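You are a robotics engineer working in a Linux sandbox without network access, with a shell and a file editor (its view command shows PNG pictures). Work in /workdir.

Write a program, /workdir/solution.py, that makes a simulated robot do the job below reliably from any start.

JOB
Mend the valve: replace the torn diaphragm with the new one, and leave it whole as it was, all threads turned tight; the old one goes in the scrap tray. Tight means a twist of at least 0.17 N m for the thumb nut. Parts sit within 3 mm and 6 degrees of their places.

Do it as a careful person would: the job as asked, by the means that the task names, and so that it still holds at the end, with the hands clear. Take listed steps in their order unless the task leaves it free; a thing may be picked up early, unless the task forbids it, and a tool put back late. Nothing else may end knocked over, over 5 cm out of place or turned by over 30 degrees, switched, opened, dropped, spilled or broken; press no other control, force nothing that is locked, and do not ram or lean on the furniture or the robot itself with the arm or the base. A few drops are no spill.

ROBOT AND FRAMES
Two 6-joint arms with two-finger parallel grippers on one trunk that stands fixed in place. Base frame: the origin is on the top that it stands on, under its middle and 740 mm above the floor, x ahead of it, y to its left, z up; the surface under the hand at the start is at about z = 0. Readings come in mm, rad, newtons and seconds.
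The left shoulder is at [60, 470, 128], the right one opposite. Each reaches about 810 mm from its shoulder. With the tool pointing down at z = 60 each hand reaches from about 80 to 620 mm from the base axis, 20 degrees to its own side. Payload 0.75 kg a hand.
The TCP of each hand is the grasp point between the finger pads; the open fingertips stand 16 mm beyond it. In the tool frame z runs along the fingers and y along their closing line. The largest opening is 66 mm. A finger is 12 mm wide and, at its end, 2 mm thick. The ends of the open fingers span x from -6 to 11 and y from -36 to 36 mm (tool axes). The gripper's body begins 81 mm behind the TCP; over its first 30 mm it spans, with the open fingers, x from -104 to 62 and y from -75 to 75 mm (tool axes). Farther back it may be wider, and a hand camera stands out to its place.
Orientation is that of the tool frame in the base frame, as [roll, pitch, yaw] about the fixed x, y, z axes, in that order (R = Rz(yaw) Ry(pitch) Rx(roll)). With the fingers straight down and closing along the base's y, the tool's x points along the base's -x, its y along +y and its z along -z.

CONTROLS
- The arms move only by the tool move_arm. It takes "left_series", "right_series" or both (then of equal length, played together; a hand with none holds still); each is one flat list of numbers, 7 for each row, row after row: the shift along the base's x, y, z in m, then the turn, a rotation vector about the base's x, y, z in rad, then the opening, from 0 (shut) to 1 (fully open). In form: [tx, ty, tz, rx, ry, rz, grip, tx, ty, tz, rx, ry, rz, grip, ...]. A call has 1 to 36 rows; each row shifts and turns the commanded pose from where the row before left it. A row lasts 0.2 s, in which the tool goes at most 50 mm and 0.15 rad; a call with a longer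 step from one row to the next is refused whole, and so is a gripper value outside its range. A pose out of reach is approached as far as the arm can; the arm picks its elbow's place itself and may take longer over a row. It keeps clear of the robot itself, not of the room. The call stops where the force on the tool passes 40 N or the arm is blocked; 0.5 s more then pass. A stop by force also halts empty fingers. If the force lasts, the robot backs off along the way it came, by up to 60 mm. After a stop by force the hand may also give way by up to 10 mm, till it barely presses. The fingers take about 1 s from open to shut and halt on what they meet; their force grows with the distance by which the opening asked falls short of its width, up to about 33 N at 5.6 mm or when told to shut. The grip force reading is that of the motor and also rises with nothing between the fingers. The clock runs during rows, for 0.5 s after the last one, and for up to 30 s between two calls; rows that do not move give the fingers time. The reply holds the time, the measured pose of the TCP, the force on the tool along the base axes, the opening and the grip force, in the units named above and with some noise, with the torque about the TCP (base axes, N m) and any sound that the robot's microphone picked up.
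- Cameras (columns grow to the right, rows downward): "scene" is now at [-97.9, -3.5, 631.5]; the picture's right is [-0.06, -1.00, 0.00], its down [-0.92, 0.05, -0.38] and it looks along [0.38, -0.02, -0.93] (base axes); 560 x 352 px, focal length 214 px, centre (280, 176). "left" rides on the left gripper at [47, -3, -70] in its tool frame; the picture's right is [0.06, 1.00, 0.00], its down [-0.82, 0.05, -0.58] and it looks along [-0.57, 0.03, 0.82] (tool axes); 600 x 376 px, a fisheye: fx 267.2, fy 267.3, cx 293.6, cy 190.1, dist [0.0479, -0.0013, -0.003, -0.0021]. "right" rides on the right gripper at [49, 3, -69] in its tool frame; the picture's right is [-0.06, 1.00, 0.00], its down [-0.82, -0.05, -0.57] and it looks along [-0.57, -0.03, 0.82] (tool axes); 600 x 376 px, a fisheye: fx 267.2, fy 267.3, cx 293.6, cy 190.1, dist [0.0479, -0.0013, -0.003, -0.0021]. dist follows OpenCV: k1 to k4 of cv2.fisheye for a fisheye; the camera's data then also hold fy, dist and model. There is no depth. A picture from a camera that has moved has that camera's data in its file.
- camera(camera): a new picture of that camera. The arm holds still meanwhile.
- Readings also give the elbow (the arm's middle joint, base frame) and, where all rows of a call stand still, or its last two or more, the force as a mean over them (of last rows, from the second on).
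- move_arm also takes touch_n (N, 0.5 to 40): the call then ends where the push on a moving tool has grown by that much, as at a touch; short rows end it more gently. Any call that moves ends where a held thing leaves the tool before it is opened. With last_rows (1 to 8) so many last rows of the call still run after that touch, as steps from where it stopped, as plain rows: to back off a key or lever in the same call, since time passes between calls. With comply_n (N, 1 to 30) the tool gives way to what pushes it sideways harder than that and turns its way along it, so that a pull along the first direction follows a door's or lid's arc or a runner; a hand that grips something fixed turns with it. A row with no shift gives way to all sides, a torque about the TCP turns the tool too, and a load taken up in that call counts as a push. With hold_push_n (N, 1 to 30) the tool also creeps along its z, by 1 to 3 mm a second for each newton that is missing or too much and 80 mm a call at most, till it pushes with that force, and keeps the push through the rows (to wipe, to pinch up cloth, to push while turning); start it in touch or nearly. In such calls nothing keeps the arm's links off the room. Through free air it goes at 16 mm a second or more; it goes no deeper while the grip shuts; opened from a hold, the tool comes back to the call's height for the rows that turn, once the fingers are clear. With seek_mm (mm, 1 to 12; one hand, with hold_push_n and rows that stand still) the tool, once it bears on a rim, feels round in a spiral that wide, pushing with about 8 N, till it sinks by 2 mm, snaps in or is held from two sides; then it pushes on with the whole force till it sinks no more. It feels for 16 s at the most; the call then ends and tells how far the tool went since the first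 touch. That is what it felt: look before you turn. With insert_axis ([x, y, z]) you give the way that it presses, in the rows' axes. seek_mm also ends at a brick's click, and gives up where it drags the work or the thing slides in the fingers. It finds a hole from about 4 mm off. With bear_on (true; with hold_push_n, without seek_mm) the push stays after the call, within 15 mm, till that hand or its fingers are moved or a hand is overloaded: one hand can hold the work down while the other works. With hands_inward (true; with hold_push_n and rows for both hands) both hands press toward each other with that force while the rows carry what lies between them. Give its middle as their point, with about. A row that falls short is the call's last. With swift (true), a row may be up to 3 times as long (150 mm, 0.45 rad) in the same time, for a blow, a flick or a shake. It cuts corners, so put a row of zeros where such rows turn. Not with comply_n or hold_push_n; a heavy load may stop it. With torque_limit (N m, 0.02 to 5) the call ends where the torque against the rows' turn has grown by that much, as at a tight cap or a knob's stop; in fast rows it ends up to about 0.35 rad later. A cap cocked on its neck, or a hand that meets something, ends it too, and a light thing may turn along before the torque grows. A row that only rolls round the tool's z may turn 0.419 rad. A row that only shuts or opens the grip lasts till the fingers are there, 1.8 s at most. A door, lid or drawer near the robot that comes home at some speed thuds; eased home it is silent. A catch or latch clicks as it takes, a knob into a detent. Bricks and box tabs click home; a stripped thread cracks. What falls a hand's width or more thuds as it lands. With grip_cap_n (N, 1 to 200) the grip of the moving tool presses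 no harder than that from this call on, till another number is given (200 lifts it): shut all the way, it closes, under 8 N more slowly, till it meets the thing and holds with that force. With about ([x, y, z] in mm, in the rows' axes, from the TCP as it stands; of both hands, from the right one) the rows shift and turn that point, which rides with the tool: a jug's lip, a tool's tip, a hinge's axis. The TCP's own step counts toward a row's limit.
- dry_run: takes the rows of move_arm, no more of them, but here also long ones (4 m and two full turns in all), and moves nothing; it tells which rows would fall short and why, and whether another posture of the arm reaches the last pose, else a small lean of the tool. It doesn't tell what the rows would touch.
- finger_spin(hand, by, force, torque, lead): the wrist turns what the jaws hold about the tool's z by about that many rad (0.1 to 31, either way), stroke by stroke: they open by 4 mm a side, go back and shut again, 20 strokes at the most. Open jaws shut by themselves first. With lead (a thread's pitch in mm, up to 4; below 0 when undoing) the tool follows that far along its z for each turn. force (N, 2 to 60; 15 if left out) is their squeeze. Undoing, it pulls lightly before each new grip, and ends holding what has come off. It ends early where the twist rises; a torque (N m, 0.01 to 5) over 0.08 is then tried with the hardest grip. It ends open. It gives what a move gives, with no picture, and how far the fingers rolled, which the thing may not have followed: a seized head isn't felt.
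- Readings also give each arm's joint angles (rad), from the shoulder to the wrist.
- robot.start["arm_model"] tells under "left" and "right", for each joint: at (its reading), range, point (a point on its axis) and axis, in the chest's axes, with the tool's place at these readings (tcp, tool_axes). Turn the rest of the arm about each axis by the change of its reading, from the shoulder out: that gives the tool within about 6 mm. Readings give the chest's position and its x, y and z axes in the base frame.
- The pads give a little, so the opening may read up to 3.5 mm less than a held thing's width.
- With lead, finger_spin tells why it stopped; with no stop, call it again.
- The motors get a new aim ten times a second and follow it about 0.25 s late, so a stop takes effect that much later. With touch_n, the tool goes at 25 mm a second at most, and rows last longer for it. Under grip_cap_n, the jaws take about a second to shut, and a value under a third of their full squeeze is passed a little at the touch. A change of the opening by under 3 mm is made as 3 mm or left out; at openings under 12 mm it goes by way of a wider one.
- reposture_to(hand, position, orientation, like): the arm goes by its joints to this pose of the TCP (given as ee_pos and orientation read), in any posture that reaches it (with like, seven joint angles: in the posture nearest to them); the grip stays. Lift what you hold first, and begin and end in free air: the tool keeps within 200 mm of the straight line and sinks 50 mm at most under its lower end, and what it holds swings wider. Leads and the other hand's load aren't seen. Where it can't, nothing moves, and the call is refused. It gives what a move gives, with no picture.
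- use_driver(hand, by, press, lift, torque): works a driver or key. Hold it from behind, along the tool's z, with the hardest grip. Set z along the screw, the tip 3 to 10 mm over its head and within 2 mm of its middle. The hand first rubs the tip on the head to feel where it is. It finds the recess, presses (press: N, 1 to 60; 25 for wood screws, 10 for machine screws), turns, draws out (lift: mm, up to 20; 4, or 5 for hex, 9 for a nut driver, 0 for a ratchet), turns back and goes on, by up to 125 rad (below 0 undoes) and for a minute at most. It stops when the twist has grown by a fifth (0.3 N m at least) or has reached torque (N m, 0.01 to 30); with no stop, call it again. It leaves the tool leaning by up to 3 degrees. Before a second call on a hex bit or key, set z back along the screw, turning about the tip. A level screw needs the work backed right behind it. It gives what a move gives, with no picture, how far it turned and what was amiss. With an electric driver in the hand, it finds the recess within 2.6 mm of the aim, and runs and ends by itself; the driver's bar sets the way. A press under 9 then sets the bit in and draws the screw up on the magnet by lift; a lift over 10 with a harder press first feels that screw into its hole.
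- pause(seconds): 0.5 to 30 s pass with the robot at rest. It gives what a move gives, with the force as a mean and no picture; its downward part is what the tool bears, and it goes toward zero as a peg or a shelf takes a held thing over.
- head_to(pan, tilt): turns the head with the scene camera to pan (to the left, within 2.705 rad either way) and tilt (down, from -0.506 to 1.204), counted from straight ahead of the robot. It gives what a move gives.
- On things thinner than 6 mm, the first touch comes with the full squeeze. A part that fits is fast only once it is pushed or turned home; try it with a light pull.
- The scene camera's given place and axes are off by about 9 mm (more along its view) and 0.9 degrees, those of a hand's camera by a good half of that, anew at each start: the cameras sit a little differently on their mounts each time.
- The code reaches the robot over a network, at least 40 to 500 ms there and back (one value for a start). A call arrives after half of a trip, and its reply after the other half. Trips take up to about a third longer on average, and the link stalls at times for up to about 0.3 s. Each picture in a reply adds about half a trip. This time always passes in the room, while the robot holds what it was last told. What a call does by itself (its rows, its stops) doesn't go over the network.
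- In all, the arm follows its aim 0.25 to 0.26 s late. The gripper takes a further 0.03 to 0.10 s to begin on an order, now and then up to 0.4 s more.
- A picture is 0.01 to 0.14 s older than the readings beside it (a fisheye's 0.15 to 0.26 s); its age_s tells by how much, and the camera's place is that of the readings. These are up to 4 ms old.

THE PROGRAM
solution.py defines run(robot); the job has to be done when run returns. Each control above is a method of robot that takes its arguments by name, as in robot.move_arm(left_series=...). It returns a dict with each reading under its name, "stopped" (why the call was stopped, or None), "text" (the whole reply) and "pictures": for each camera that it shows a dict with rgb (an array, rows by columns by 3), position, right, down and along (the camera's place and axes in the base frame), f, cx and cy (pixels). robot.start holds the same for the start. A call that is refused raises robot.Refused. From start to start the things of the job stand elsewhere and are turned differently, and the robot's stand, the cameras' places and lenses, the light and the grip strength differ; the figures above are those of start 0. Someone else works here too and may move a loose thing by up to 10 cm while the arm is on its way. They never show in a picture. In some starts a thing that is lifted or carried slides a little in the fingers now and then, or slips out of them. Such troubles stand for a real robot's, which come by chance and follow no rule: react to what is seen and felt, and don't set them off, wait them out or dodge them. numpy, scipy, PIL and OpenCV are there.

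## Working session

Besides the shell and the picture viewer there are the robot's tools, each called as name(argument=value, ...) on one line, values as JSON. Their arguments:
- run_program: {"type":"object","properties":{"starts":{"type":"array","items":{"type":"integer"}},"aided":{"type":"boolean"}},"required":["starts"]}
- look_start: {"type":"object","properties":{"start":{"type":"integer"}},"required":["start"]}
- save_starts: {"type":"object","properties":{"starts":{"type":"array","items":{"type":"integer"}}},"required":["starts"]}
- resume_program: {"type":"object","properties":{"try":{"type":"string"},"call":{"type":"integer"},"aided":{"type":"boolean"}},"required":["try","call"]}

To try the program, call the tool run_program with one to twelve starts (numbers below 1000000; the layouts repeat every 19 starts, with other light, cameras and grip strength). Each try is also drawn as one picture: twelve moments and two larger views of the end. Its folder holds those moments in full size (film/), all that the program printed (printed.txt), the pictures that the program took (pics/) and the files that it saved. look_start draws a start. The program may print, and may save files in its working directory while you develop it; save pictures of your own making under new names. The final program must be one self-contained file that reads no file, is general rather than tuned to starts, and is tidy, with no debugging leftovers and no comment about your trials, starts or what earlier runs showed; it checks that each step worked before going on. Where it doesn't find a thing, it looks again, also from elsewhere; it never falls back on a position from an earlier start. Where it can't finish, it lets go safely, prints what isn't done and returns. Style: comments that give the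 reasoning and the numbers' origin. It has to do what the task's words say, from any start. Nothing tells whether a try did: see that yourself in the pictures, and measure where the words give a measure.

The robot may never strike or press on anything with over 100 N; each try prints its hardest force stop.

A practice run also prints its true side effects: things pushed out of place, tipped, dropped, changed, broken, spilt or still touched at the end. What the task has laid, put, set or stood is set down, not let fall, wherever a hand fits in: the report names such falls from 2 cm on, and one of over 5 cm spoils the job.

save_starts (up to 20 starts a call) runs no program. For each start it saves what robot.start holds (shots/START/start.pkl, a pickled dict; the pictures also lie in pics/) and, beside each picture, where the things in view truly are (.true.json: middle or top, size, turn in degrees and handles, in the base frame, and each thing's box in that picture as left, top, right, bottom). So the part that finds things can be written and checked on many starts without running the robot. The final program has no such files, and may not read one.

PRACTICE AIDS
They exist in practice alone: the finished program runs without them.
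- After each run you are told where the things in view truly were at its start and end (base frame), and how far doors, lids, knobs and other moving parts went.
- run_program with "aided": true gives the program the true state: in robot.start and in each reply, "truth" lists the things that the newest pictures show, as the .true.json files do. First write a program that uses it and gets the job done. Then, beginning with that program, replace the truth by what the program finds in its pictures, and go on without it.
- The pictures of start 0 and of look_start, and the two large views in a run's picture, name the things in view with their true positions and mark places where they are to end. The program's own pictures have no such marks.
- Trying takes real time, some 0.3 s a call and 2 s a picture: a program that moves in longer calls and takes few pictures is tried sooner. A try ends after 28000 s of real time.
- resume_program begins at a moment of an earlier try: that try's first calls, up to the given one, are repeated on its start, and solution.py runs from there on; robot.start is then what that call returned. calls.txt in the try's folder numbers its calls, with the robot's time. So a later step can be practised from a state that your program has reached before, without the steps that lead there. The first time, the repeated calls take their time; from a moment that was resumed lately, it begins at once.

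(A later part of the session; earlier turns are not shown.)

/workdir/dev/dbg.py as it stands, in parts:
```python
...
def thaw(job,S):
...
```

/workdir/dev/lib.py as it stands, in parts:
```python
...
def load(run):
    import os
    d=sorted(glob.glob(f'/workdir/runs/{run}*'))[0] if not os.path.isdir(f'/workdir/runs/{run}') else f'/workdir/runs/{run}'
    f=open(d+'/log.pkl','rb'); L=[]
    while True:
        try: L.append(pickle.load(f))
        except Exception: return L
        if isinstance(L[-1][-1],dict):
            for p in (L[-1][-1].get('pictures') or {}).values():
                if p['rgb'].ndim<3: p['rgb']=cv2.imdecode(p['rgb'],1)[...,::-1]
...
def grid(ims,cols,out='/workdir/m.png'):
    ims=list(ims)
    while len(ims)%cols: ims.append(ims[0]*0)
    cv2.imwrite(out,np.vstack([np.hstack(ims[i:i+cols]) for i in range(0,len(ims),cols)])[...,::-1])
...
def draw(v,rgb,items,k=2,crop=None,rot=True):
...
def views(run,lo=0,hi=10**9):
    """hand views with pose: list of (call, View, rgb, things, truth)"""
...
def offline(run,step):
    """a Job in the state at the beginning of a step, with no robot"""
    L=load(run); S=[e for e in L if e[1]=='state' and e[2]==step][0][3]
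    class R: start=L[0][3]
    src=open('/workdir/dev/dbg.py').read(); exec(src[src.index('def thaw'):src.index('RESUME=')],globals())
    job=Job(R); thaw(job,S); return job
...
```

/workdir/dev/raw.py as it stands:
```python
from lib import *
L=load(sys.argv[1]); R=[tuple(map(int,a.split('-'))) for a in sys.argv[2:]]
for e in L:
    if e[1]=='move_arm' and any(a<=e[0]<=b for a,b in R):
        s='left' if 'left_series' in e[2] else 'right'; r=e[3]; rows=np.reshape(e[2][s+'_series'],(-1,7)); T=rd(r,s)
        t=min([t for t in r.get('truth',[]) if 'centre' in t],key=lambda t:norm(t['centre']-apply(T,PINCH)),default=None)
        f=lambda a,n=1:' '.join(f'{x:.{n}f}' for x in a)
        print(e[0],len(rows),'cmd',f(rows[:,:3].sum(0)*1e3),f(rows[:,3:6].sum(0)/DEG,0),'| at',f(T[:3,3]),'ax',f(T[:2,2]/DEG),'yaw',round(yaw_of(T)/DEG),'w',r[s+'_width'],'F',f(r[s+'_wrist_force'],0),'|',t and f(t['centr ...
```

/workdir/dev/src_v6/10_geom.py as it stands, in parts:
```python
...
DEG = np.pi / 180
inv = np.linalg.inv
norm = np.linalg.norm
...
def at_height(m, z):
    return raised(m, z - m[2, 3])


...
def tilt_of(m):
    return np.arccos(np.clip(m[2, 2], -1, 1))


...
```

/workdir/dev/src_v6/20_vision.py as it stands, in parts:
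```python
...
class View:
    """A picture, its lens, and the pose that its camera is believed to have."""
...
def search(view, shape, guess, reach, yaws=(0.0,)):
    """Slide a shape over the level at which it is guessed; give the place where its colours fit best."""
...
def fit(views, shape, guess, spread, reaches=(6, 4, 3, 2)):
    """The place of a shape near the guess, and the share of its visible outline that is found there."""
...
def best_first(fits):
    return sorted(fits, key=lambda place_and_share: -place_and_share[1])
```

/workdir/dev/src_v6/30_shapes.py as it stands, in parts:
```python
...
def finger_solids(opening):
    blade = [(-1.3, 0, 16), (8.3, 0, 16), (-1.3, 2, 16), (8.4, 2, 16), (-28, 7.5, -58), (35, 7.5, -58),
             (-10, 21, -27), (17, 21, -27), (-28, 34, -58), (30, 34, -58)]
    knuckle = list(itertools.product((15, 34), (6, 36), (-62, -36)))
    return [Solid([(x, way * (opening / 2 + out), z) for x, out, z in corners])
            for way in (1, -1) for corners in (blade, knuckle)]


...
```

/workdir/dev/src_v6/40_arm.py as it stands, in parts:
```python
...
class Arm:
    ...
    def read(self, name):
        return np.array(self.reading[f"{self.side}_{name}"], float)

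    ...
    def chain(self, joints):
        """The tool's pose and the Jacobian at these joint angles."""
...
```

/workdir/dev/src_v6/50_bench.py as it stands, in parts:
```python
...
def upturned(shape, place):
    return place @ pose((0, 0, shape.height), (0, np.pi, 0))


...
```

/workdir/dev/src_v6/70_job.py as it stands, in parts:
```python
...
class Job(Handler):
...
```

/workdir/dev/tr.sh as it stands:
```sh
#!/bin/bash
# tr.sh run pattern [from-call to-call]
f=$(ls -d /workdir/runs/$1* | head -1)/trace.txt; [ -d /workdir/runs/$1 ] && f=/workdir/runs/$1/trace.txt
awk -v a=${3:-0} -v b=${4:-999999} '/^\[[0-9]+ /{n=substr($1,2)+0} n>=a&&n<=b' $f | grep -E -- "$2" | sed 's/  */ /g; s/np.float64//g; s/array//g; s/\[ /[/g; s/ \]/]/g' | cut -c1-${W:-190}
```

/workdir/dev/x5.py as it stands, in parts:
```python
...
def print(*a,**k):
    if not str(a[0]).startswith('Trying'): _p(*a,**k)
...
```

```bash
cd /workdir/dev; cat > t28.py <<'EOF'
from lib import *
E=[]
for d in sorted(glob.glob('/workdir/runs/04[01]*')):
    f=open(d+'/log.pkl','rb'); st=pickle.load(f)
    while True:
        e=pickle.load(f)
        if e[1]=='state' and e[2]==1: break
    for p in st[3]['pictures'].values(): p['rgb']=cv2.imdecode(p['rgb'],1)[...,::-1]
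    class R: start=st[3]
    src=open('/workdir/dev/dbg.py').read(); exec(src[src.index('def thaw'):src.index('RESUME=')],globals()); job=Job(R); thaw(job,e[3])
    v=job.body.place[:2,3]; true=np.array([np.round((v[0]-10)/50)*50+10 if v[1]>0 else 90,np.round(v[1]/50)*50]); off=v-true
    per=[np.mean([(t-a.chain(j)[0])[:2,3] for j,t in a.fixes],0)-off for a in job.arms]
    E.append([norm(off),norm(job.stand.place[:2,3]-off),norm(per[0]),norm(per[1]),norm(np.mean(per,0))])
print('none, stand_error, left, right, mean'); print(np.mean(E,0),np.max(E,0))
EOF
python3 t28.py; W=150 ./tr.sh 041_start517 'measure|examine' 1240 1300;  W=150 ./tr.sh 041_start512 'aim|examine|reply' 661 690; W=130 ./tr.sh 041_start522 'closed|hold|TROUBLE|carrier|measure' 925 1025
```

```text
none, stand_error, left, right, mean
[12.29  4.29  6.05  4.34  3.74] [21.01 29.81 14.92 13.08  7.16]
[1243 1996s] measure thumb nut [-0.18 -0.46 -0.74 -0.9 0.11 0.03] 0.806 [116.97 331.06 -2.07] 
[1269 2045s] examine thumb nut [108. 339. 0.] [(0, (0.94)), (47, (0.56))]
[1272 2061s] measure thumb nut [0.98 0.2 -2.24 -0.3 -1.03 0.07] 0.778 [117.8 331.59 -1.59] 
[1299 2110s] examine thumb nut [122. 337. 0.] [(0, (0.97)), (90, (0.57))]
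[662 928s] reply move_arm {'the left tool went since the first touch': [3.3, 2.9, -3.0]}
[669 935s] aim left [-0.29 0.37 0.16 -0.11 -0.1 -0.07] 0.875 87
[674 942s] aim left [0.14 -0.88 0.43 -0.07 -0.04 -0.06] 0.925 201
[676 944s] aim left [-0.16 0.02 -0.57 -0.05 0.03 0.03] 0.916 202
[678 947s] aim left [-0.18 0.02 -0.09 0.08 -0.12 0.06] 0.886 202
[682 952s] aim left [0.61 0.2 0.34 0.02 0.03 0.12] 0.827 142
[684 955s] aim left [0.14 0.04 -0.28 -0.02 0.05 -0.03] 0.823 198
[686 958s] aim left [-0.07 0.03 -0.16 0.04 0.14 -0.08] 0.929 140
[686 958s] examine new diaphragm [221. 162. 70.] [(0, (1.0)), (140, (0.17))]
[690 975s] aim left [-0.13 -0. 0.18 0.05 -0.11 0.] 0.898 88
[934 1504s] measure bonnet [-0.41 -0.16 -0.14 0.01 -0.18 0.32] 1.0 [153.36 107.98 69.86] 
[934 1504s] carrier left 180.0 617.927
[938 1511s] measure thumb nut [-1.63 0.37 -2.76 -0.24 -0.21 0.] 0.875 [153.8 306.86 -3.73] 
[942 1517s] closed thumb nut 22.3 [-0.3 -0.5 4.8] [0.22 0.42 0.58 -0.04 -0.16 -0.28]
[944 1520s] hold thumb nut [-0.53 -0.04 -0.5 -0.14 -0.95 -0.] 0.846 [3.18 -0.02 22.85] 
[945 1522s] reply move_arm {'stopped': 'stopped in row 7 (left hand): the held thing left the tool; the commanded pose is now the 
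[945 1522s] TROUBLE the thumb nut slipped out of the fingers
[966 1558s] carrier left 180.0 inf
[966 1558s] carrier left 35.006 2749.833
[971 1581s] measure thumb nut [-0.14 -1.69 -0.87 0.13 -0.76 -0.11] 0.736 [199.9 325.36 11.48] 
[978 1591s] closed thumb nut 22.3 [-0.7 -0.2 2.1] [0.57 -0.72 0.47 -0.31 0.08 0.1]
[979 1593s] reply move_arm {'stopped': 'stopped in row 7 (left hand): the held thing left the tool; the commanded pose is now the 
[979 1593s] TROUBLE the thumb nut slipped out of the fingers
[1000 1633s] carrier left 180.0 inf
[1000 1633s] carrier left 35.016 2361.791
[1005 1656s] measure thumb nut [-0.05 -0.64 -3.08 -0.05 -0.31 -0.07] 0.75 [193.8 324.02 11.8] 
[1020 1672s] closed thumb nut 0.0 [0.4 0.4 2.2] [7.54 3.2 -10.3 0.15 0.08 0.28]
[1020 1672s] TROUBLE the fingers did not get hold of the thumb nut
[1022 1676s] carrier left 180.0 inf
[1022 1676s] carrier left 35.325 2473.133
```

```bash
cd /workdir/dev; python3 raw.py 041_start522 1006-1011 1018-1020 972-979; W=230 ./tr.sh 041_start522 'reach' 1000 1020 | head -2;  W=150 ./tr.sh 041_start522 'closed|hold|heard|left the' 625 645; cat > t29.py <<'EOF'
from lib import *
import re
D=[]
for d in sorted(glob.glob('/workdir/runs/041*')+glob.glob('/workdir/runs/039*'))[int(sys.argv[1])::2]:
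    L=load(d.split('/')[-1]); cams={e[0]:e for e in L if e[1]=='camera'}; VW={e[0]:e for e in L if e[1]=='view'}
    for l in open(d+'/trace.txt'):
        m=re.match(r'\[(\d+) \d+s\] measure thumb nut \[.*?\] ([\d.]+) \[(.*?)\]',l)
        if not m or float(m[2])<.5 or int(m[1]) not in VW: continue
        n=int(m[1]); e=VW[n]; v=View(cams[n][3]['pictures'][cams[n][2]['camera']]); v.pose=e[2]; v.hiding=[(inv(e[3]),s) for s in finger_solids(round(e[4]))]
        q=np.array(m[3].split(),float); p=min((p for s,p in e[5] if s=='Nut'),key=lambda p:norm(p[:3,3]-q)); sp=(6,6,2,.02,.02,.1)
        p1,s=best_first(fit([v],Nut,g,sp) for g in (p,search(v,Nut,p,20)))[0]
        D.append((round(tilt_of(p)/DEG/45)*45,s-fit([v],Nut,upturned(Nut,at_height(p1,p[2,3])),sp)[1]))
for t in sorted({d[0] for d in D}): x=[d[1] for d in D if d[0]==t]; print(t,len(x),np.percentile(x,[0,5,25,50,100]))
EOF
python3 t29.py 0 & python3 t29.py 1; wait
```

```text
972 2 cmd 0.1 -5.7 1.2 -1 -0 0 | at 168.4 315.6 35.0 ax 25.0 14.8 yaw -155 w 34.9 F -1 2 0 | None
973 6 cmd 17.6 10.8 -24.9 1 -0 1 | at 185.0 320.5 11.5 ax 25.1 14.8 yaw -155 w 34.9 F -0 -0 1 | None
974 2 cmd 1.1 1.8 -1.1 1 0 -0 | at 186.2 323.3 9.8 ax 25.0 15.3 yaw -155 w 34.9 F -0 -0 2 | None
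975 2 cmd -0.8 -1.5 0.3 -0 -0 0 | at 185.2 322.5 9.6 ax 25.2 15.3 yaw -155 w 34.9 F 0 1 1 | None
976 2 cmd 1.8 -1.1 3.2 -1 -0 -0 | at 187.0 322.3 11.8 ax 25.3 14.7 yaw -155 w 34.9 F 0 -2 -0 | None
977 2 cmd -1.8 1.2 -3.5 1 0 0 | at 185.6 323.0 9.9 ax 25.3 15.3 yaw -155 w 34.9 F 0 1 1 | None
978 2 cmd 0.0 0.0 0.0 0 0 0 | at 185.5 323.2 9.7 ax 25.3 15.3 yaw -155 w 22.3 F -1 -0 2 | None
979 11 cmd -24.6 -13.8 38.1 -1 1 -1 | at 171.0 317.8 30.6 ax 24.9 15.5 yaw -155 w 0.0 F 1 0 -2 | None
1006 2 cmd -4.6 -1.7 -0.5 -0 0 -0 | at 158.7 316.8 37.5 ax 26.4 11.7 yaw -162 w 34.9 F 0 -0 1 | None
1007 6 cmd 22.1 6.5 -25.4 0 -1 1 | at 170.7 319.3 21.2 ax 26.7 11.6 yaw -162 w 34.9 F -1 0 1 | None
1008 3 cmd 7.8 6.4 -12.6 1 0 0 | at 170.8 319.2 21.2 ax 26.7 11.6 yaw -162 w 34.9 F 1 0 2 | None
1009 3 cmd 7.7 6.5 -12.6 1 0 0 | at 170.8 319.2 21.2 ax 26.7 11.6 yaw -162 w 34.9 F 0 0 2 | None
1010 3 cmd 7.7 6.5 -12.6 1 0 0 | at 170.8 319.3 21.2 ax 26.7 11.6 yaw -162 w 34.9 F -1 -1 1 | None
1011 3 cmd 7.7 6.4 -12.6 1 0 0 | at 170.8 319.3 21.2 ax 26.7 11.6 yaw -162 w 34.9 F -0 -1 1 | None
1018 3 cmd 7.7 6.4 -12.6 1 0 0 | at 170.8 319.3 21.2 ax 26.7 11.6 yaw -162 w 34.9 F -0 -0 1 | None
1019 3 cmd 7.7 6.4 -12.6 1 0 0 | at 170.8 319.3 21.2 ax 26.7 11.6 yaw -162 w 34.9 F -1 -0 1 | None
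1020 2 cmd 0.0 0.0 0.0 0 0 0 | at 171.4 319.9 20.8 ax 26.6 11.9 yaw -162 w 0.0 F 0 0 2 | None
[1007 1659s] reply move_arm {'left hand out of reach, approached as far as the arm can': "row 4 (row 4: the arm would meet the robot's body; short by 5.0 mm and 0.0 rad)"}
[1008 1660s] reply move_arm {'left hand out of reach, approached as far as the arm can': "row 1 (row 1: the arm would meet the robot's body; short by 8.0 mm and 0.0 rad)"}
[640 1053s] closed thumb nut 22.3 [-0.1 1.6 0.2] [-0.19 0.46 1. -0.09 -0.07 -0.12]
[642 1056s] hold thumb nut [-0.48 0.02 0.08 0. -0.59 -0.51] 0.979 [-6.73 0.02 12.34] 
[644 1059s] reply move_arm {'stopped': 'stopped in row 10 (left hand): the held thing left the tool; the commanded pose is now the measured one'}
0 138 [0.03 0.1  0.14 0.17 0.28]
90 6 [0.07 0.11 0.25 0.41 0.62]
180 6 [0.1  0.1  0.11 0.19 0.49]
0 136 [-0.11  0.02  0.15  0.18  0.74]
45 4 [-0.08 -0.08 -0.07  0.12  0.7 ]
90 12 [0.12 0.19 0.32 0.38 0.74]
180 5 [0.07 0.15 0.49 0.54 0.57]
```

```bash
cd /workdir/dev; python3 - <<'EOF'
from lib import *
ims=[draw(v,rgb,[(globals()[s],p) for s,p in th if s=='NewDiaphragm' and n==669],1,(100,60,500,376)) for n,v,rgb,th,tr in views('041_start512',669,690) if n in (669,684,690)]
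grid(ims,3); print([p[:3,3] for s,p in views('041_start512',690,690)[0][3] if s in('NewDiaphragm','Body')])
EOF
python3 raw.py 041_start512 660-668; W=170 ./tr.sh 041_start512 'hold new|closed new' 640 700; grep -h "gauge" ../runs/04[01]*/trace.txt | sed 's/.*\] \[//; s/\].*//' | awk '{print $3}' | sort -n | head -3
```

```text
[array([218.45, 157.64,   0.  ]), array([219.23, 158.33,  63.24])]
660 2 cmd -0.1 0.2 -2.0 0 0 0 | at 213.7 143.1 94.1 ax -0.9 -1.3 yaw -59 w 10.2 F -2 4 7 | None
661 2 cmd -0.1 0.2 -2.0 0 0 0 | at 213.3 142.9 92.5 ax -0.9 -1.2 yaw -59 w 10.2 F -4 8 9 | None
662 2 cmd 0.0 0.0 0.0 0 0 0 | at 216.6 145.7 89.3 ax -1.9 0.5 yaw -62 w 10.2 F -4 3 9 | None
663 2 cmd -0.1 0.2 -2.0 0 0 0 | at 216.4 145.5 89.1 ax -1.7 0.5 yaw -62 w 10.2 F -4 3 13 | None
664 2 cmd -0.1 0.2 -2.0 0 0 0 | at 216.4 145.4 88.8 ax -1.7 0.5 yaw -62 w 10.2 F -5 6 17 | None
665 2 cmd -0.1 0.2 -2.0 0 0 0 | at 216.3 145.4 88.7 ax -1.7 0.7 yaw -62 w 10.6 F -6 7 20 | None
666 1 cmd 0.0 0.0 6.6 0 0 0 | at 216.4 145.3 88.8 ax -1.9 1.1 yaw -63 w 10.6 F -3 4 8 | None
667 2 cmd 0.0 0.0 0.0 0 0 0 | at 216.6 145.1 88.9 ax -1.8 1.1 yaw -63 w 22.4 F -0 1 0 | None
668 6 cmd 0.0 0.3 43.8 -1 -0 0 | at 217.8 147.6 120.9 ax -2.6 2.1 yaw -62 w 22.4 F -0 -1 -2 | None
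[643 890s] closed new diaphragm 10.2 [-1.4 4.2 -0.6] [-0.49 0.58 0.79 -0.11 -0.16 -0.33]
[645 892s] hold new diaphragm [0.38 -0.27 -1.5 -1. 0.52 -0.41] 0.83 [4.59 -0.25 24.2] 
[649 899s] hold new diaphragm [-0.01 0.28 -0.01 -0.71 0.06 -0.46] 0.812 [4.58 0.03 24.2] 
[694 980s] closed new diaphragm 10.2 [-1.1 1.9 -0.3] [-0.14 0.87 0.86 0.2 -0.05 0.11]
[696 982s] hold new diaphragm [0.77 0.54 -1.05 0.02 0.21 -0.01] 0.784 [4.99 0.5 24.57] 
[699 985s] hold new diaphragm [-0.15 0.1 0.27 -0.2 0.24 0.01] 0.812 [4.85 0.6 24.84] 
-2.16
-2.08
-1.78
```

View /workdir/m.png

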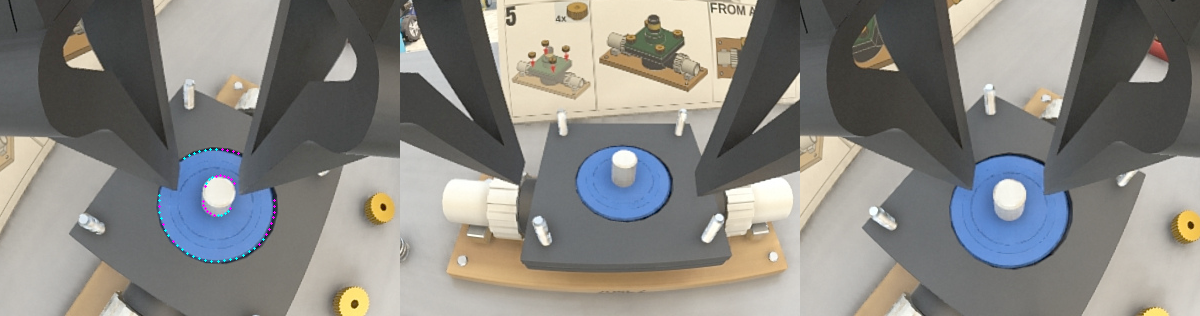

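```bash
cd /workdir/dev && ls && wc -l src/*.py && cat src/00_head.py src/10_geom.py src/20_vision.py
```

```text
base0.py
build.sh
cases.pkl
dbg.py
dr.py
e1.py
ed.py
final.py
fit1.py
fit2.py
fit3.py
fit4.py
kin.py
lib.py
mont.py
mv.py
off.py
plot1.py
raw.py
res.py
res14_8.py
resume.py
slips.py
src
src_v1
src_v2
src_v3
src_v4
src_v5
src_v6
st.py
t1.py
t10.py
t11.py
t12.py
t13.py
t14.py
t15.py
t16.py
t17.py
t18.py
t19.py
t2.py
t20.py
t21.py
t22.py
t23.py
t24.py
t25.py
t26.py
t27.sh
t28.py
t29.py
t3.py
t4.py
t5.py
t6.py
t7.py
t8.py
t9.py
tr.sh
vis0.py
when.py
x0.py
x1.py
x2.py
x3.py
x4.py
x5.py
x6.py
x7.py
x8.py
x9.py
   10 src/00_head.py
  144 src/10_geom.py
  253 src/20_vision.py
  246 src/30_shapes.py
  257 src/40_arm.py
  475 src/50_bench.py
  195 src/60_handling.py
  350 src/70_job.py
 1930 total
"""Mend the sprinkler valve.

Undo the four thumb nuts, lift off the bonnet and the spring, put the torn diaphragm in the scrap tray,
put in the new one, and build the valve up again with every nut tight.

Everything is found by laying the outlines of simple shapes on the edges in pictures. The arms' readings
are off by millimetres and degrees, so the valve, which is screwed down, also serves as the landmark from
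which each hand's camera tells where that hand truly is. Each step looks at what it has done; a part that
has slipped or been moved is searched for, stood upright and taken again.
"""
import contextlib
import functools
import itertools

import cv2
import numpy as np
from scipy.ndimage import gaussian_filter1d
from scipy.optimize import least_squares
from scipy.spatial import ConvexHull
from scipy.spatial.transform import Rotation


class Trouble(Exception):
    """A step did not work."""


class NoWay(Trouble):
    """The hand cannot get to a pose."""


# ------------------------------------------------------------------ poses
# A pose is a 4 x 4 matrix in mm; a twist is a shift followed by a rotation vector.

DEG = np.pi / 180
inv = np.linalg.inv
norm = np.linalg.norm


def pose(shift=(0, 0, 0), turn=(0, 0, 0)):
    m = np.eye(4)
    m[:3, :3] = cv2.Rodrigues(np.array(turn, float))[0]
    m[:3, 3] = shift
    return m


def frame(origin, axes):
    return pose(origin, Rotation.from_matrix(axes).as_rotvec())


def turn_of(m):
    return Rotation.from_matrix(m[:3, :3]).as_rotvec()


def between(a, b):
    """The twist, in the parent's axes and about a's origin, that takes pose a to pose b."""
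    return np.r_[b[:3, 3] - a[:3, 3], turn_of(b[:3, :3] @ a[:3, :3].T)]


def moved(m, twist):
    out = pose(turn=twist[3:]) @ m
    out[:3, 3] = m[:3, 3] + twist[:3]
    return out


def raised(m, by):
    return pose((0, 0, by)) @ m


def backed(tool, rise):
    """The tool, drawn back along its fingers till it is this much higher."""
    return tool @ pose((0, 0, rise / tool[2, 2]))


def at_height(m, z):
    return raised(m, z - m[2, 3])


def apply(m, points):
    return np.asarray(points, float) @ m[:3, :3].T + m[:3, 3]


def upright(x, y, z=0.0, yaw=0.0):
    return pose((x, y, z), (0, 0, yaw))


def yaw_of(m):
    """The heading, taken from the y axis so that it serves parts and the tool alike."""
    return np.arctan2(-m[0, 1], m[1, 1])


def tilt_of(m):
    return np.arccos(np.clip(m[2, 2], -1, 1))


def wrap(angle, period=2 * np.pi):
    return (angle + period / 2) % period - period / 2


def tipped(yaw, tilt):
    return upright(0, 0, 0, yaw) @ pose(turn=(0, tilt, 0))


def pointing_down(point, yaw, lean=0.0):
    """The tool pose whose camera looks toward yaw; lean swings the fingertips that way."""
    return pose(point) @ tipped(yaw, np.pi - lean)


class Solid:
    """A convex body, for telling what hides what and what would bump into what."""

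    def __init__(self, corners):
        self.corners = np.array(corners, float)
        self.planes = np.unique(ConvexHull(self.corners).equations.round(5), axis=0)

    def entry(self, eye, points, margin=0.0):
        """How far (0 to 1) along each line from eye to a point the body is met; inf if not."""
        start = self.planes[:, :3] @ eye + self.planes[:, 3] - margin
        slope = (points - eye) @ self.planes[:, :3].T + 1e-9
        cross = -start / slope
        enter = np.where(slope < 0, cross, 0).max(1)
        leave = np.where(slope > 0, cross, 1).min(1)
        return np.where(enter < leave, enter, np.inf)

    def gap(self, corners):
        """The widest gap between one of the faces and a body with these corners; negative if there is none."""
        return (corners @ self.planes[:, :3].T + self.planes[:, 3]).min(0).max()


def gaps_between(own, others):
    """The gaps between some solids and those of the others that are near; each is given with its place."""
    corners = np.vstack([apply(place, solid.corners) for place, solid in own])
    gaps = [100.0]
    for there, other in others:
        back = inv(there)
        if other.gap(apply(back, corners)) < 25:
            gaps += [max(other.gap(apply(back @ place, solid.corners)),
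                         solid.gap(apply(inv(place) @ there, other.corners))) for place, solid in own]
    return np.array(gaps)


def corners_of(shape, place):
    return apply(place, np.vstack([solid.corners for solid in shape.solids]))


def drum(radius, foot, top, x=0.0, y=0.0):
    angles = np.arange(16) * np.pi / 8
    return Solid([(x + radius * np.cos(a), y + radius * np.sin(a), z)
                  for a in angles for z in (foot, top)])


def block(xs, ys, zs):
    return Solid(list(itertools.product(xs, ys, zs)))


# ----------------------------------------------------------------- seeing

YELLOW, GREEN, BLUE, RED, WOOD, PAPER, LIGHT, STRIPED, BROWN = range(9)


def ramp(value, low, high):
    return np.clip((value - low) / (high - low), 0, 1)


class View:
    """A picture, its lens, and the pose that its camera is believed to have."""

    def __init__(self, data):
        self.pose = frame(data["position"], np.array([data["right"], data["down"], data["along"]]).T)
        self.focal = np.array([data["f"], data.get("fy", data["f"])])
        self.centre = np.array([data["cx"], data["cy"]])
        self.dist = data.get("dist")
        self.size = np.array(data["rgb"].shape[1::-1])
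        self.fingers, self.hiding = [], []  # (pose in the camera's frame, solid) of what is in the way

        # The grey bench fills much of every picture, so it is the white balance: it becomes 1, 1, 1.
        rgb = data["rgb"].astype(np.float32)
        sample = cv2.blur(rgb, (5, 5))[::4, ::4].reshape(-1, 3) + 1
        if self.dist is not None:
            sample = sample[:len(sample) // 2]
        grey = sample[(sample.min(1) > 0.7 * sample.max(1))
                      & (sample.mean(1) > 0.5 * np.percentile(sample.mean(1), 90))]
        rgb /= np.median(grey if len(grey) else sample, axis=0)

        # Plain colour differences place an edge without bias ...
        r, g, b = cv2.split(rgb)
        self.shades = [r + 0.3 * g - 1.3 * b, 2 * g - 1.3 * r - 0.7 * b, b - r, (r - g) / (r + 0.1), r - b,
                       np.maximum(r, 0.7), (r + g + b) / 3]
        # ... and ratios, which shadows leave alone, tell what a pixel belongs to (0 to 1). Yellowness
        # and redness are 0.40 and 0.13 on brass, 0.25 and 0.22 on wood, 0.09 and 0.05 on the paper.
        r, g, b = cv2.split(cv2.GaussianBlur(rgb, (0, 0), 0.8))
        most = np.maximum(np.maximum(r, g), b) + 0.1
        yellowness, redness = (np.minimum(r, g) - b) / most, (r - np.maximum(g, b)) / most
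        brass = ramp(yellowness - abs(redness), 0.1, 0.2)
        self.classes = [brass,
                        ramp((g - np.maximum(r, b)) / most, 0.06, 0.18),
                        ramp((b - np.maximum(r, g)) / most, 0.15, 0.3),
                        ramp(redness, 0.3, 0.45),
                        ramp(np.minimum(yellowness, redness), 0.07, 0.12) * (1 - brass),
                        ramp((r - b) / most, 0.04, 0.08) * ramp(redness, 0.14, 0.1) * ramp(r, 0.95, 1.1),
                        ramp((r + g + b) / 3, 0.25, 0.8)]
        # Bright steel is as grey as the bench. Its narrow streaks tell it, where a plain edge has none.
        light, disc = (r + g + b) / 3, cv2.getStructuringElement(cv2.MORPH_ELLIPSE, (9, 9))
        streaks = cv2.morphologyEx(light, cv2.MORPH_CLOSE, disc) - cv2.morphologyEx(light, cv2.MORPH_OPEN, disc)
        steel = ramp(streaks - np.median(streaks), 0.04, 0.12) * (1 - np.max(self.classes[:WOOD], axis=0))
        # Old rubber has the hue of wood, and has to stand out against the red tray as well.
        self.shades += [steel, 4 * np.clip(np.minimum(yellowness, redness), 0, 0.2)]
        self.classes += [steel, self.classes[WOOD]]
        self.bare = (abs(r - b) + abs(r - g) < 0.2 * most) & (g > 0.5) & (self.classes[PAPER] < 0.5)

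    def bend(self, angle):
        return np.polyval(np.r_[self.dist[::-1], 1], angle ** 2)

    def project(self, points):
        """Points in the camera's frame to pixels."""
        if self.dist is None:
            return points[..., :2] / np.maximum(points[..., 2:], 1) * self.focal + self.centre
        radius = np.hypot(points[..., :1], points[..., 1:2]) + 1e-9
        angle = np.arctan2(radius, points[..., 2:])
        return points[..., :2] / radius * angle * self.bend(np.minimum(angle, 1.3)) * self.focal + self.centre

    def pixels(self, points):
        return self.project(apply(inv(self.pose), points))

    def on_level(self, pixels, z):
        """Where the rays through these pixels meet the height z."""
        flat = (np.asarray(pixels, float) - self.centre) / self.focal
        radius = norm(flat, axis=-1, keepdims=True) + 1e-9
        angle = np.arctan(radius)
        if self.dist is not None:
            for _ in range(6):
                angle = radius / self.bend(angle)
        rays = np.concatenate([flat / radius * np.sin(angle), np.cos(angle)], -1) @ self.pose[:3, :3].T
        return self.pose[:3, 3] + rays * (z - self.pose[2, 3]) / np.minimum(rays[..., 2:], -0.01)

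    def inside(self, pixels, border=4):
        within = ((pixels > border) & (pixels < self.size - 1 - border)).all(-1)
        if self.dist is not None:  # the fisheye's circle ends 1.17 focal lengths out
            within &= norm((pixels - self.centre) / self.focal, axis=-1) < 1.12
        return within

    def clear(self, points):
        """Which points of the camera's frame lie in the picture and not behind the hand or its load."""
        seen = self.inside(self.project(points))
        for place, solid in self.hiding:
            back = inv(place)
            seen &= np.isinf(solid.entry(back[:3, 3], apply(back, points), 1.0))
        return seen


def blobs(mask, least):
    """The pixels of each patch in a mask, largest first."""
    count, labels, stats, _ = cv2.connectedComponentsWithStats(mask.astype(np.uint8))
    order = sorted(range(1, count), key=lambda i: -stats[i, cv2.CC_STAT_AREA])
    return [np.argwhere(labels == i)[:, ::-1] for i in order if stats[i, cv2.CC_STAT_AREA] >= least]


def sample(layers, colours, pixels):
    """For each edge point (row), the layer of its colour at several pixels (columns)."""
    out = np.zeros(pixels.shape[:2], np.float32)
    for colour in np.unique(colours):
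        rows = colours == colour
        out[rows] = cv2.remap(layers[int(colour)], pixels[rows].astype(np.float32), None,
                              cv2.INTER_LINEAR, borderMode=cv2.BORDER_REPLICATE)
    return out


# An outline is an array with one row for each edge point: its place, the edge's direction,
# the direction in which its colour fades, and that colour.

def ring(eye, centre, radius, colour, side="all", fades=1, count=36):
    """A level circle; side picks the part that faces the eye (front; near, if squarely) or faces away."""
    angles = np.arange(count) * 2 * np.pi / count
    out = np.c_[np.cos(angles), np.sin(angles), np.zeros(count)]
    points = centre + radius * out
    facing = ((eye - points) * out).sum(1) / norm(eye - points, axis=1)
    keep = {"all": facing < 2, "near": facing > 0.25, "front": facing > 0, "far": facing < 0}[side]
    return np.c_[points, np.cross((0, 0, 1), out), fades * out, np.full(count, colour)][keep]


def line(a, b, fades, colour, count):
    a, b = np.array(a, float), np.array(b, float)
    points = a + (b - a) * (np.arange(count)[:, None] + 0.5) / count
    return np.c_[points, np.tile(np.r_[(b - a) / norm(b - a), fades, colour], (count, 1))]


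def flanks(eye, x, y, radius, foot, top, colour, fades=1, count=5):
    """The two sides of an upright cylinder's silhouette."""
    away = np.hypot(eye[0] - x, eye[1] - y)
    if away < 1.3 * radius:
        return np.zeros((0, 10))
    rows = []
    for way in (1, -1):
        angle = np.arctan2(eye[1] - y, eye[0] - x) + way * np.arccos(radius / away)
        out = np.array([np.cos(angle), np.sin(angle), 0])
        rows.append(line((x, y, foot) + radius * out, (x, y, top) + radius * out, fades * out, colour, count))
    return np.vstack(rows)


def silhouette(eye, radius, foot, top, colour, count=36):
    """The border of an upright cylinder, from wherever it is seen."""
    return np.vstack([ring(eye, (0, 0, top), radius, colour, "far" if eye[2] > top else "front", count=count),
                      ring(eye, (0, 0, foot), radius, colour, "far" if eye[2] < foot else "front", count=count),
                      flanks(eye, 0, 0, radius, foot, top, colour, count=int((top - foot) / 3))])


def visible_outline(view, shape, place):
    """The outline points of a shape at this place (base frame) that the view can see."""
    to_camera = inv(view.pose) @ place
    eye = inv(to_camera)[:3, 3]
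    outline = shape.outline(eye)
    seen = view.clear(apply(to_camera, outline[:, :3]))
    for solid in shape.solids:  # shrunk a little, or a body would hide its own edges
        seen &= np.isinf(solid.entry(eye, outline[:, :3], -0.4))
    return outline[seen]


def in_picture(view, outline, to_camera):
    """The outline's pixels, and its normals in the picture, pointing where the colour fades."""
    pixels, ahead, aside = (view.project(apply(to_camera, outline[:, :3] + 0.1 * step))
                            for step in (0, outline[:, 3:6], outline[:, 6:9]))
    normals = (ahead - pixels)[:, ::-1] * (1, -1)
    normals /= norm(normals, axis=1, keepdims=True) + 1e-12
    return pixels, normals * np.sign((normals * (aside - pixels)).sum(1, keepdims=True))


def find_edges(view, outline, to_camera, reach):
    """For each outline point, the steepest fade of its colour within reach pixels along the normal."""
    pixels, normals = in_picture(view, outline, to_camera)
    steps = np.arange(-reach - 1.5, reach + 1.6, 0.5)
    profile = sample(view.shades, outline[:, 9], pixels[:, None] + normals[:, None] * steps[:, None])
    fade = -2 * gaussian_filter1d(profile, 1.4, axis=1, order=1, mode="nearest")
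    best = fade[:, 3:-3].argmax(1) + 3
    before, peak, after = (fade[np.arange(len(best)), best + k] for k in (-1, 0, 1))
    found = (peak >= before) & (peak >= after) & (peak > 0.05)  # the grain makes up to 0.04 a pixel
    offset = steps[best] + 0.25 * (before - after) / np.minimum(before - 2 * peak + after, -1e-6)
    return found, (pixels + normals * offset[:, None])[found], normals[found]


def contrast(view, outline, pixels, normals, width):
    """How well the colours change across the outline (-1 to 1), for each column of trial pixels."""
    step = width * normals[:, None]
    return (sample(view.classes, outline[:, 9], pixels - step)
            - sample(view.classes, outline[:, 9], pixels + step)).mean(0)


def search(view, shape, guess, reach, yaws=(0.0,)):
    """Slide a shape over the level at which it is guessed; give the place where its colours fit best."""
    steps = np.linspace(-reach, reach, 2 * min(12, int(reach)) + 1)
    shifts = np.array([(x, y, 0) for x in steps for y in steps])
    best, best_score = guess, 0.0
    for yaw in yaws:
        place = moved(guess, np.r_[0, 0, 0, 0, 0, yaw])
        outline = visible_outline(view, shape, place)
        if len(outline) < 8:
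            continue
        _, normals = in_picture(view, outline, inv(view.pose) @ place)
        trials = view.pixels(apply(place, outline[:, :3])[:, None] + shifts)
        score = contrast(view, outline, trials, normals, 2) + contrast(view, outline, trials, normals, 5)
        if score.max() > best_score:
            best, best_score = pose(shifts[score.argmax()]) @ place, score.max()
    return best


def refine(sightings, twist, spread, reach):
    """Robust Gauss-Newton steps that lay outlines on the edges found near them.

    sightings holds (view, outline, twist -> pose in the camera's frame); spread is how far each
    entry of the twist is expected to lie from zero. Gives the twist and the share of points that fit.
    """
    edges = [find_edges(view, outline, to_camera(twist), reach) for view, outline, to_camera in sightings]

    def misfit(t):
        return np.concatenate([((view.project(apply(to_camera(t), outline[found, :3])) - pixels) * normals).sum(1)
                               for (view, outline, to_camera), (found, pixels, normals) in zip(sightings, edges)])

    error = misfit(twist)
    slopes = np.array([(misfit(twist + 1e-3 * step) - error) * 1e3 for step in np.diag(spread)]).T
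    step = np.zeros(len(twist))
    for scale in np.geomspace(reach / 2, max(0.35, reach / 6), 6):
        # Neighbouring edge points err together, so each counts as if good to 0.7 pixel only.
        weighted = slopes.T / (1 + ((error + slopes @ step) / scale) ** 2) / max(0.7, scale) ** 2
        step = -np.linalg.solve(weighted @ slopes + np.eye(len(twist)), weighted @ error + twist / spread)
    twist = twist + step * spread
    view, outline, to_camera = sightings[0]
    rough = 1.0 if outline[0, 9] == STRIPED else 0.45  # mm by which a coil, or a knurl, departs from its outline
    tolerance = max(0.9, rough * view.focal[0] / norm(to_camera(twist)[:3, 3]))
    return twist, (abs(misfit(twist)) < tolerance).sum() / sum(len(outline) for _, outline, _ in sightings)


def fit(views, shape, guess, spread, reaches=(6, 4, 3, 2)):
    """The place of a shape near the guess, and the share of its visible outline that is found there."""
    spread = np.array(spread, float)
    twist, share = np.zeros(6), 0.0
    for reach in reaches:
        sightings = [(view, visible_outline(view, shape, moved(guess, twist)),
                      lambda t, back=inv(view.pose): back @ moved(guess, t)) for view in views]
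        sightings = [sighting for sighting in sightings if len(sighting[1]) >= 12]
        if not sightings:
            return guess, 0.0
        twist, share = refine(sightings, twist, spread, reach)
    return moved(guess, twist), share


def best_first(fits):
    return sorted(fits, key=lambda place_and_share: -place_and_share[1])
```

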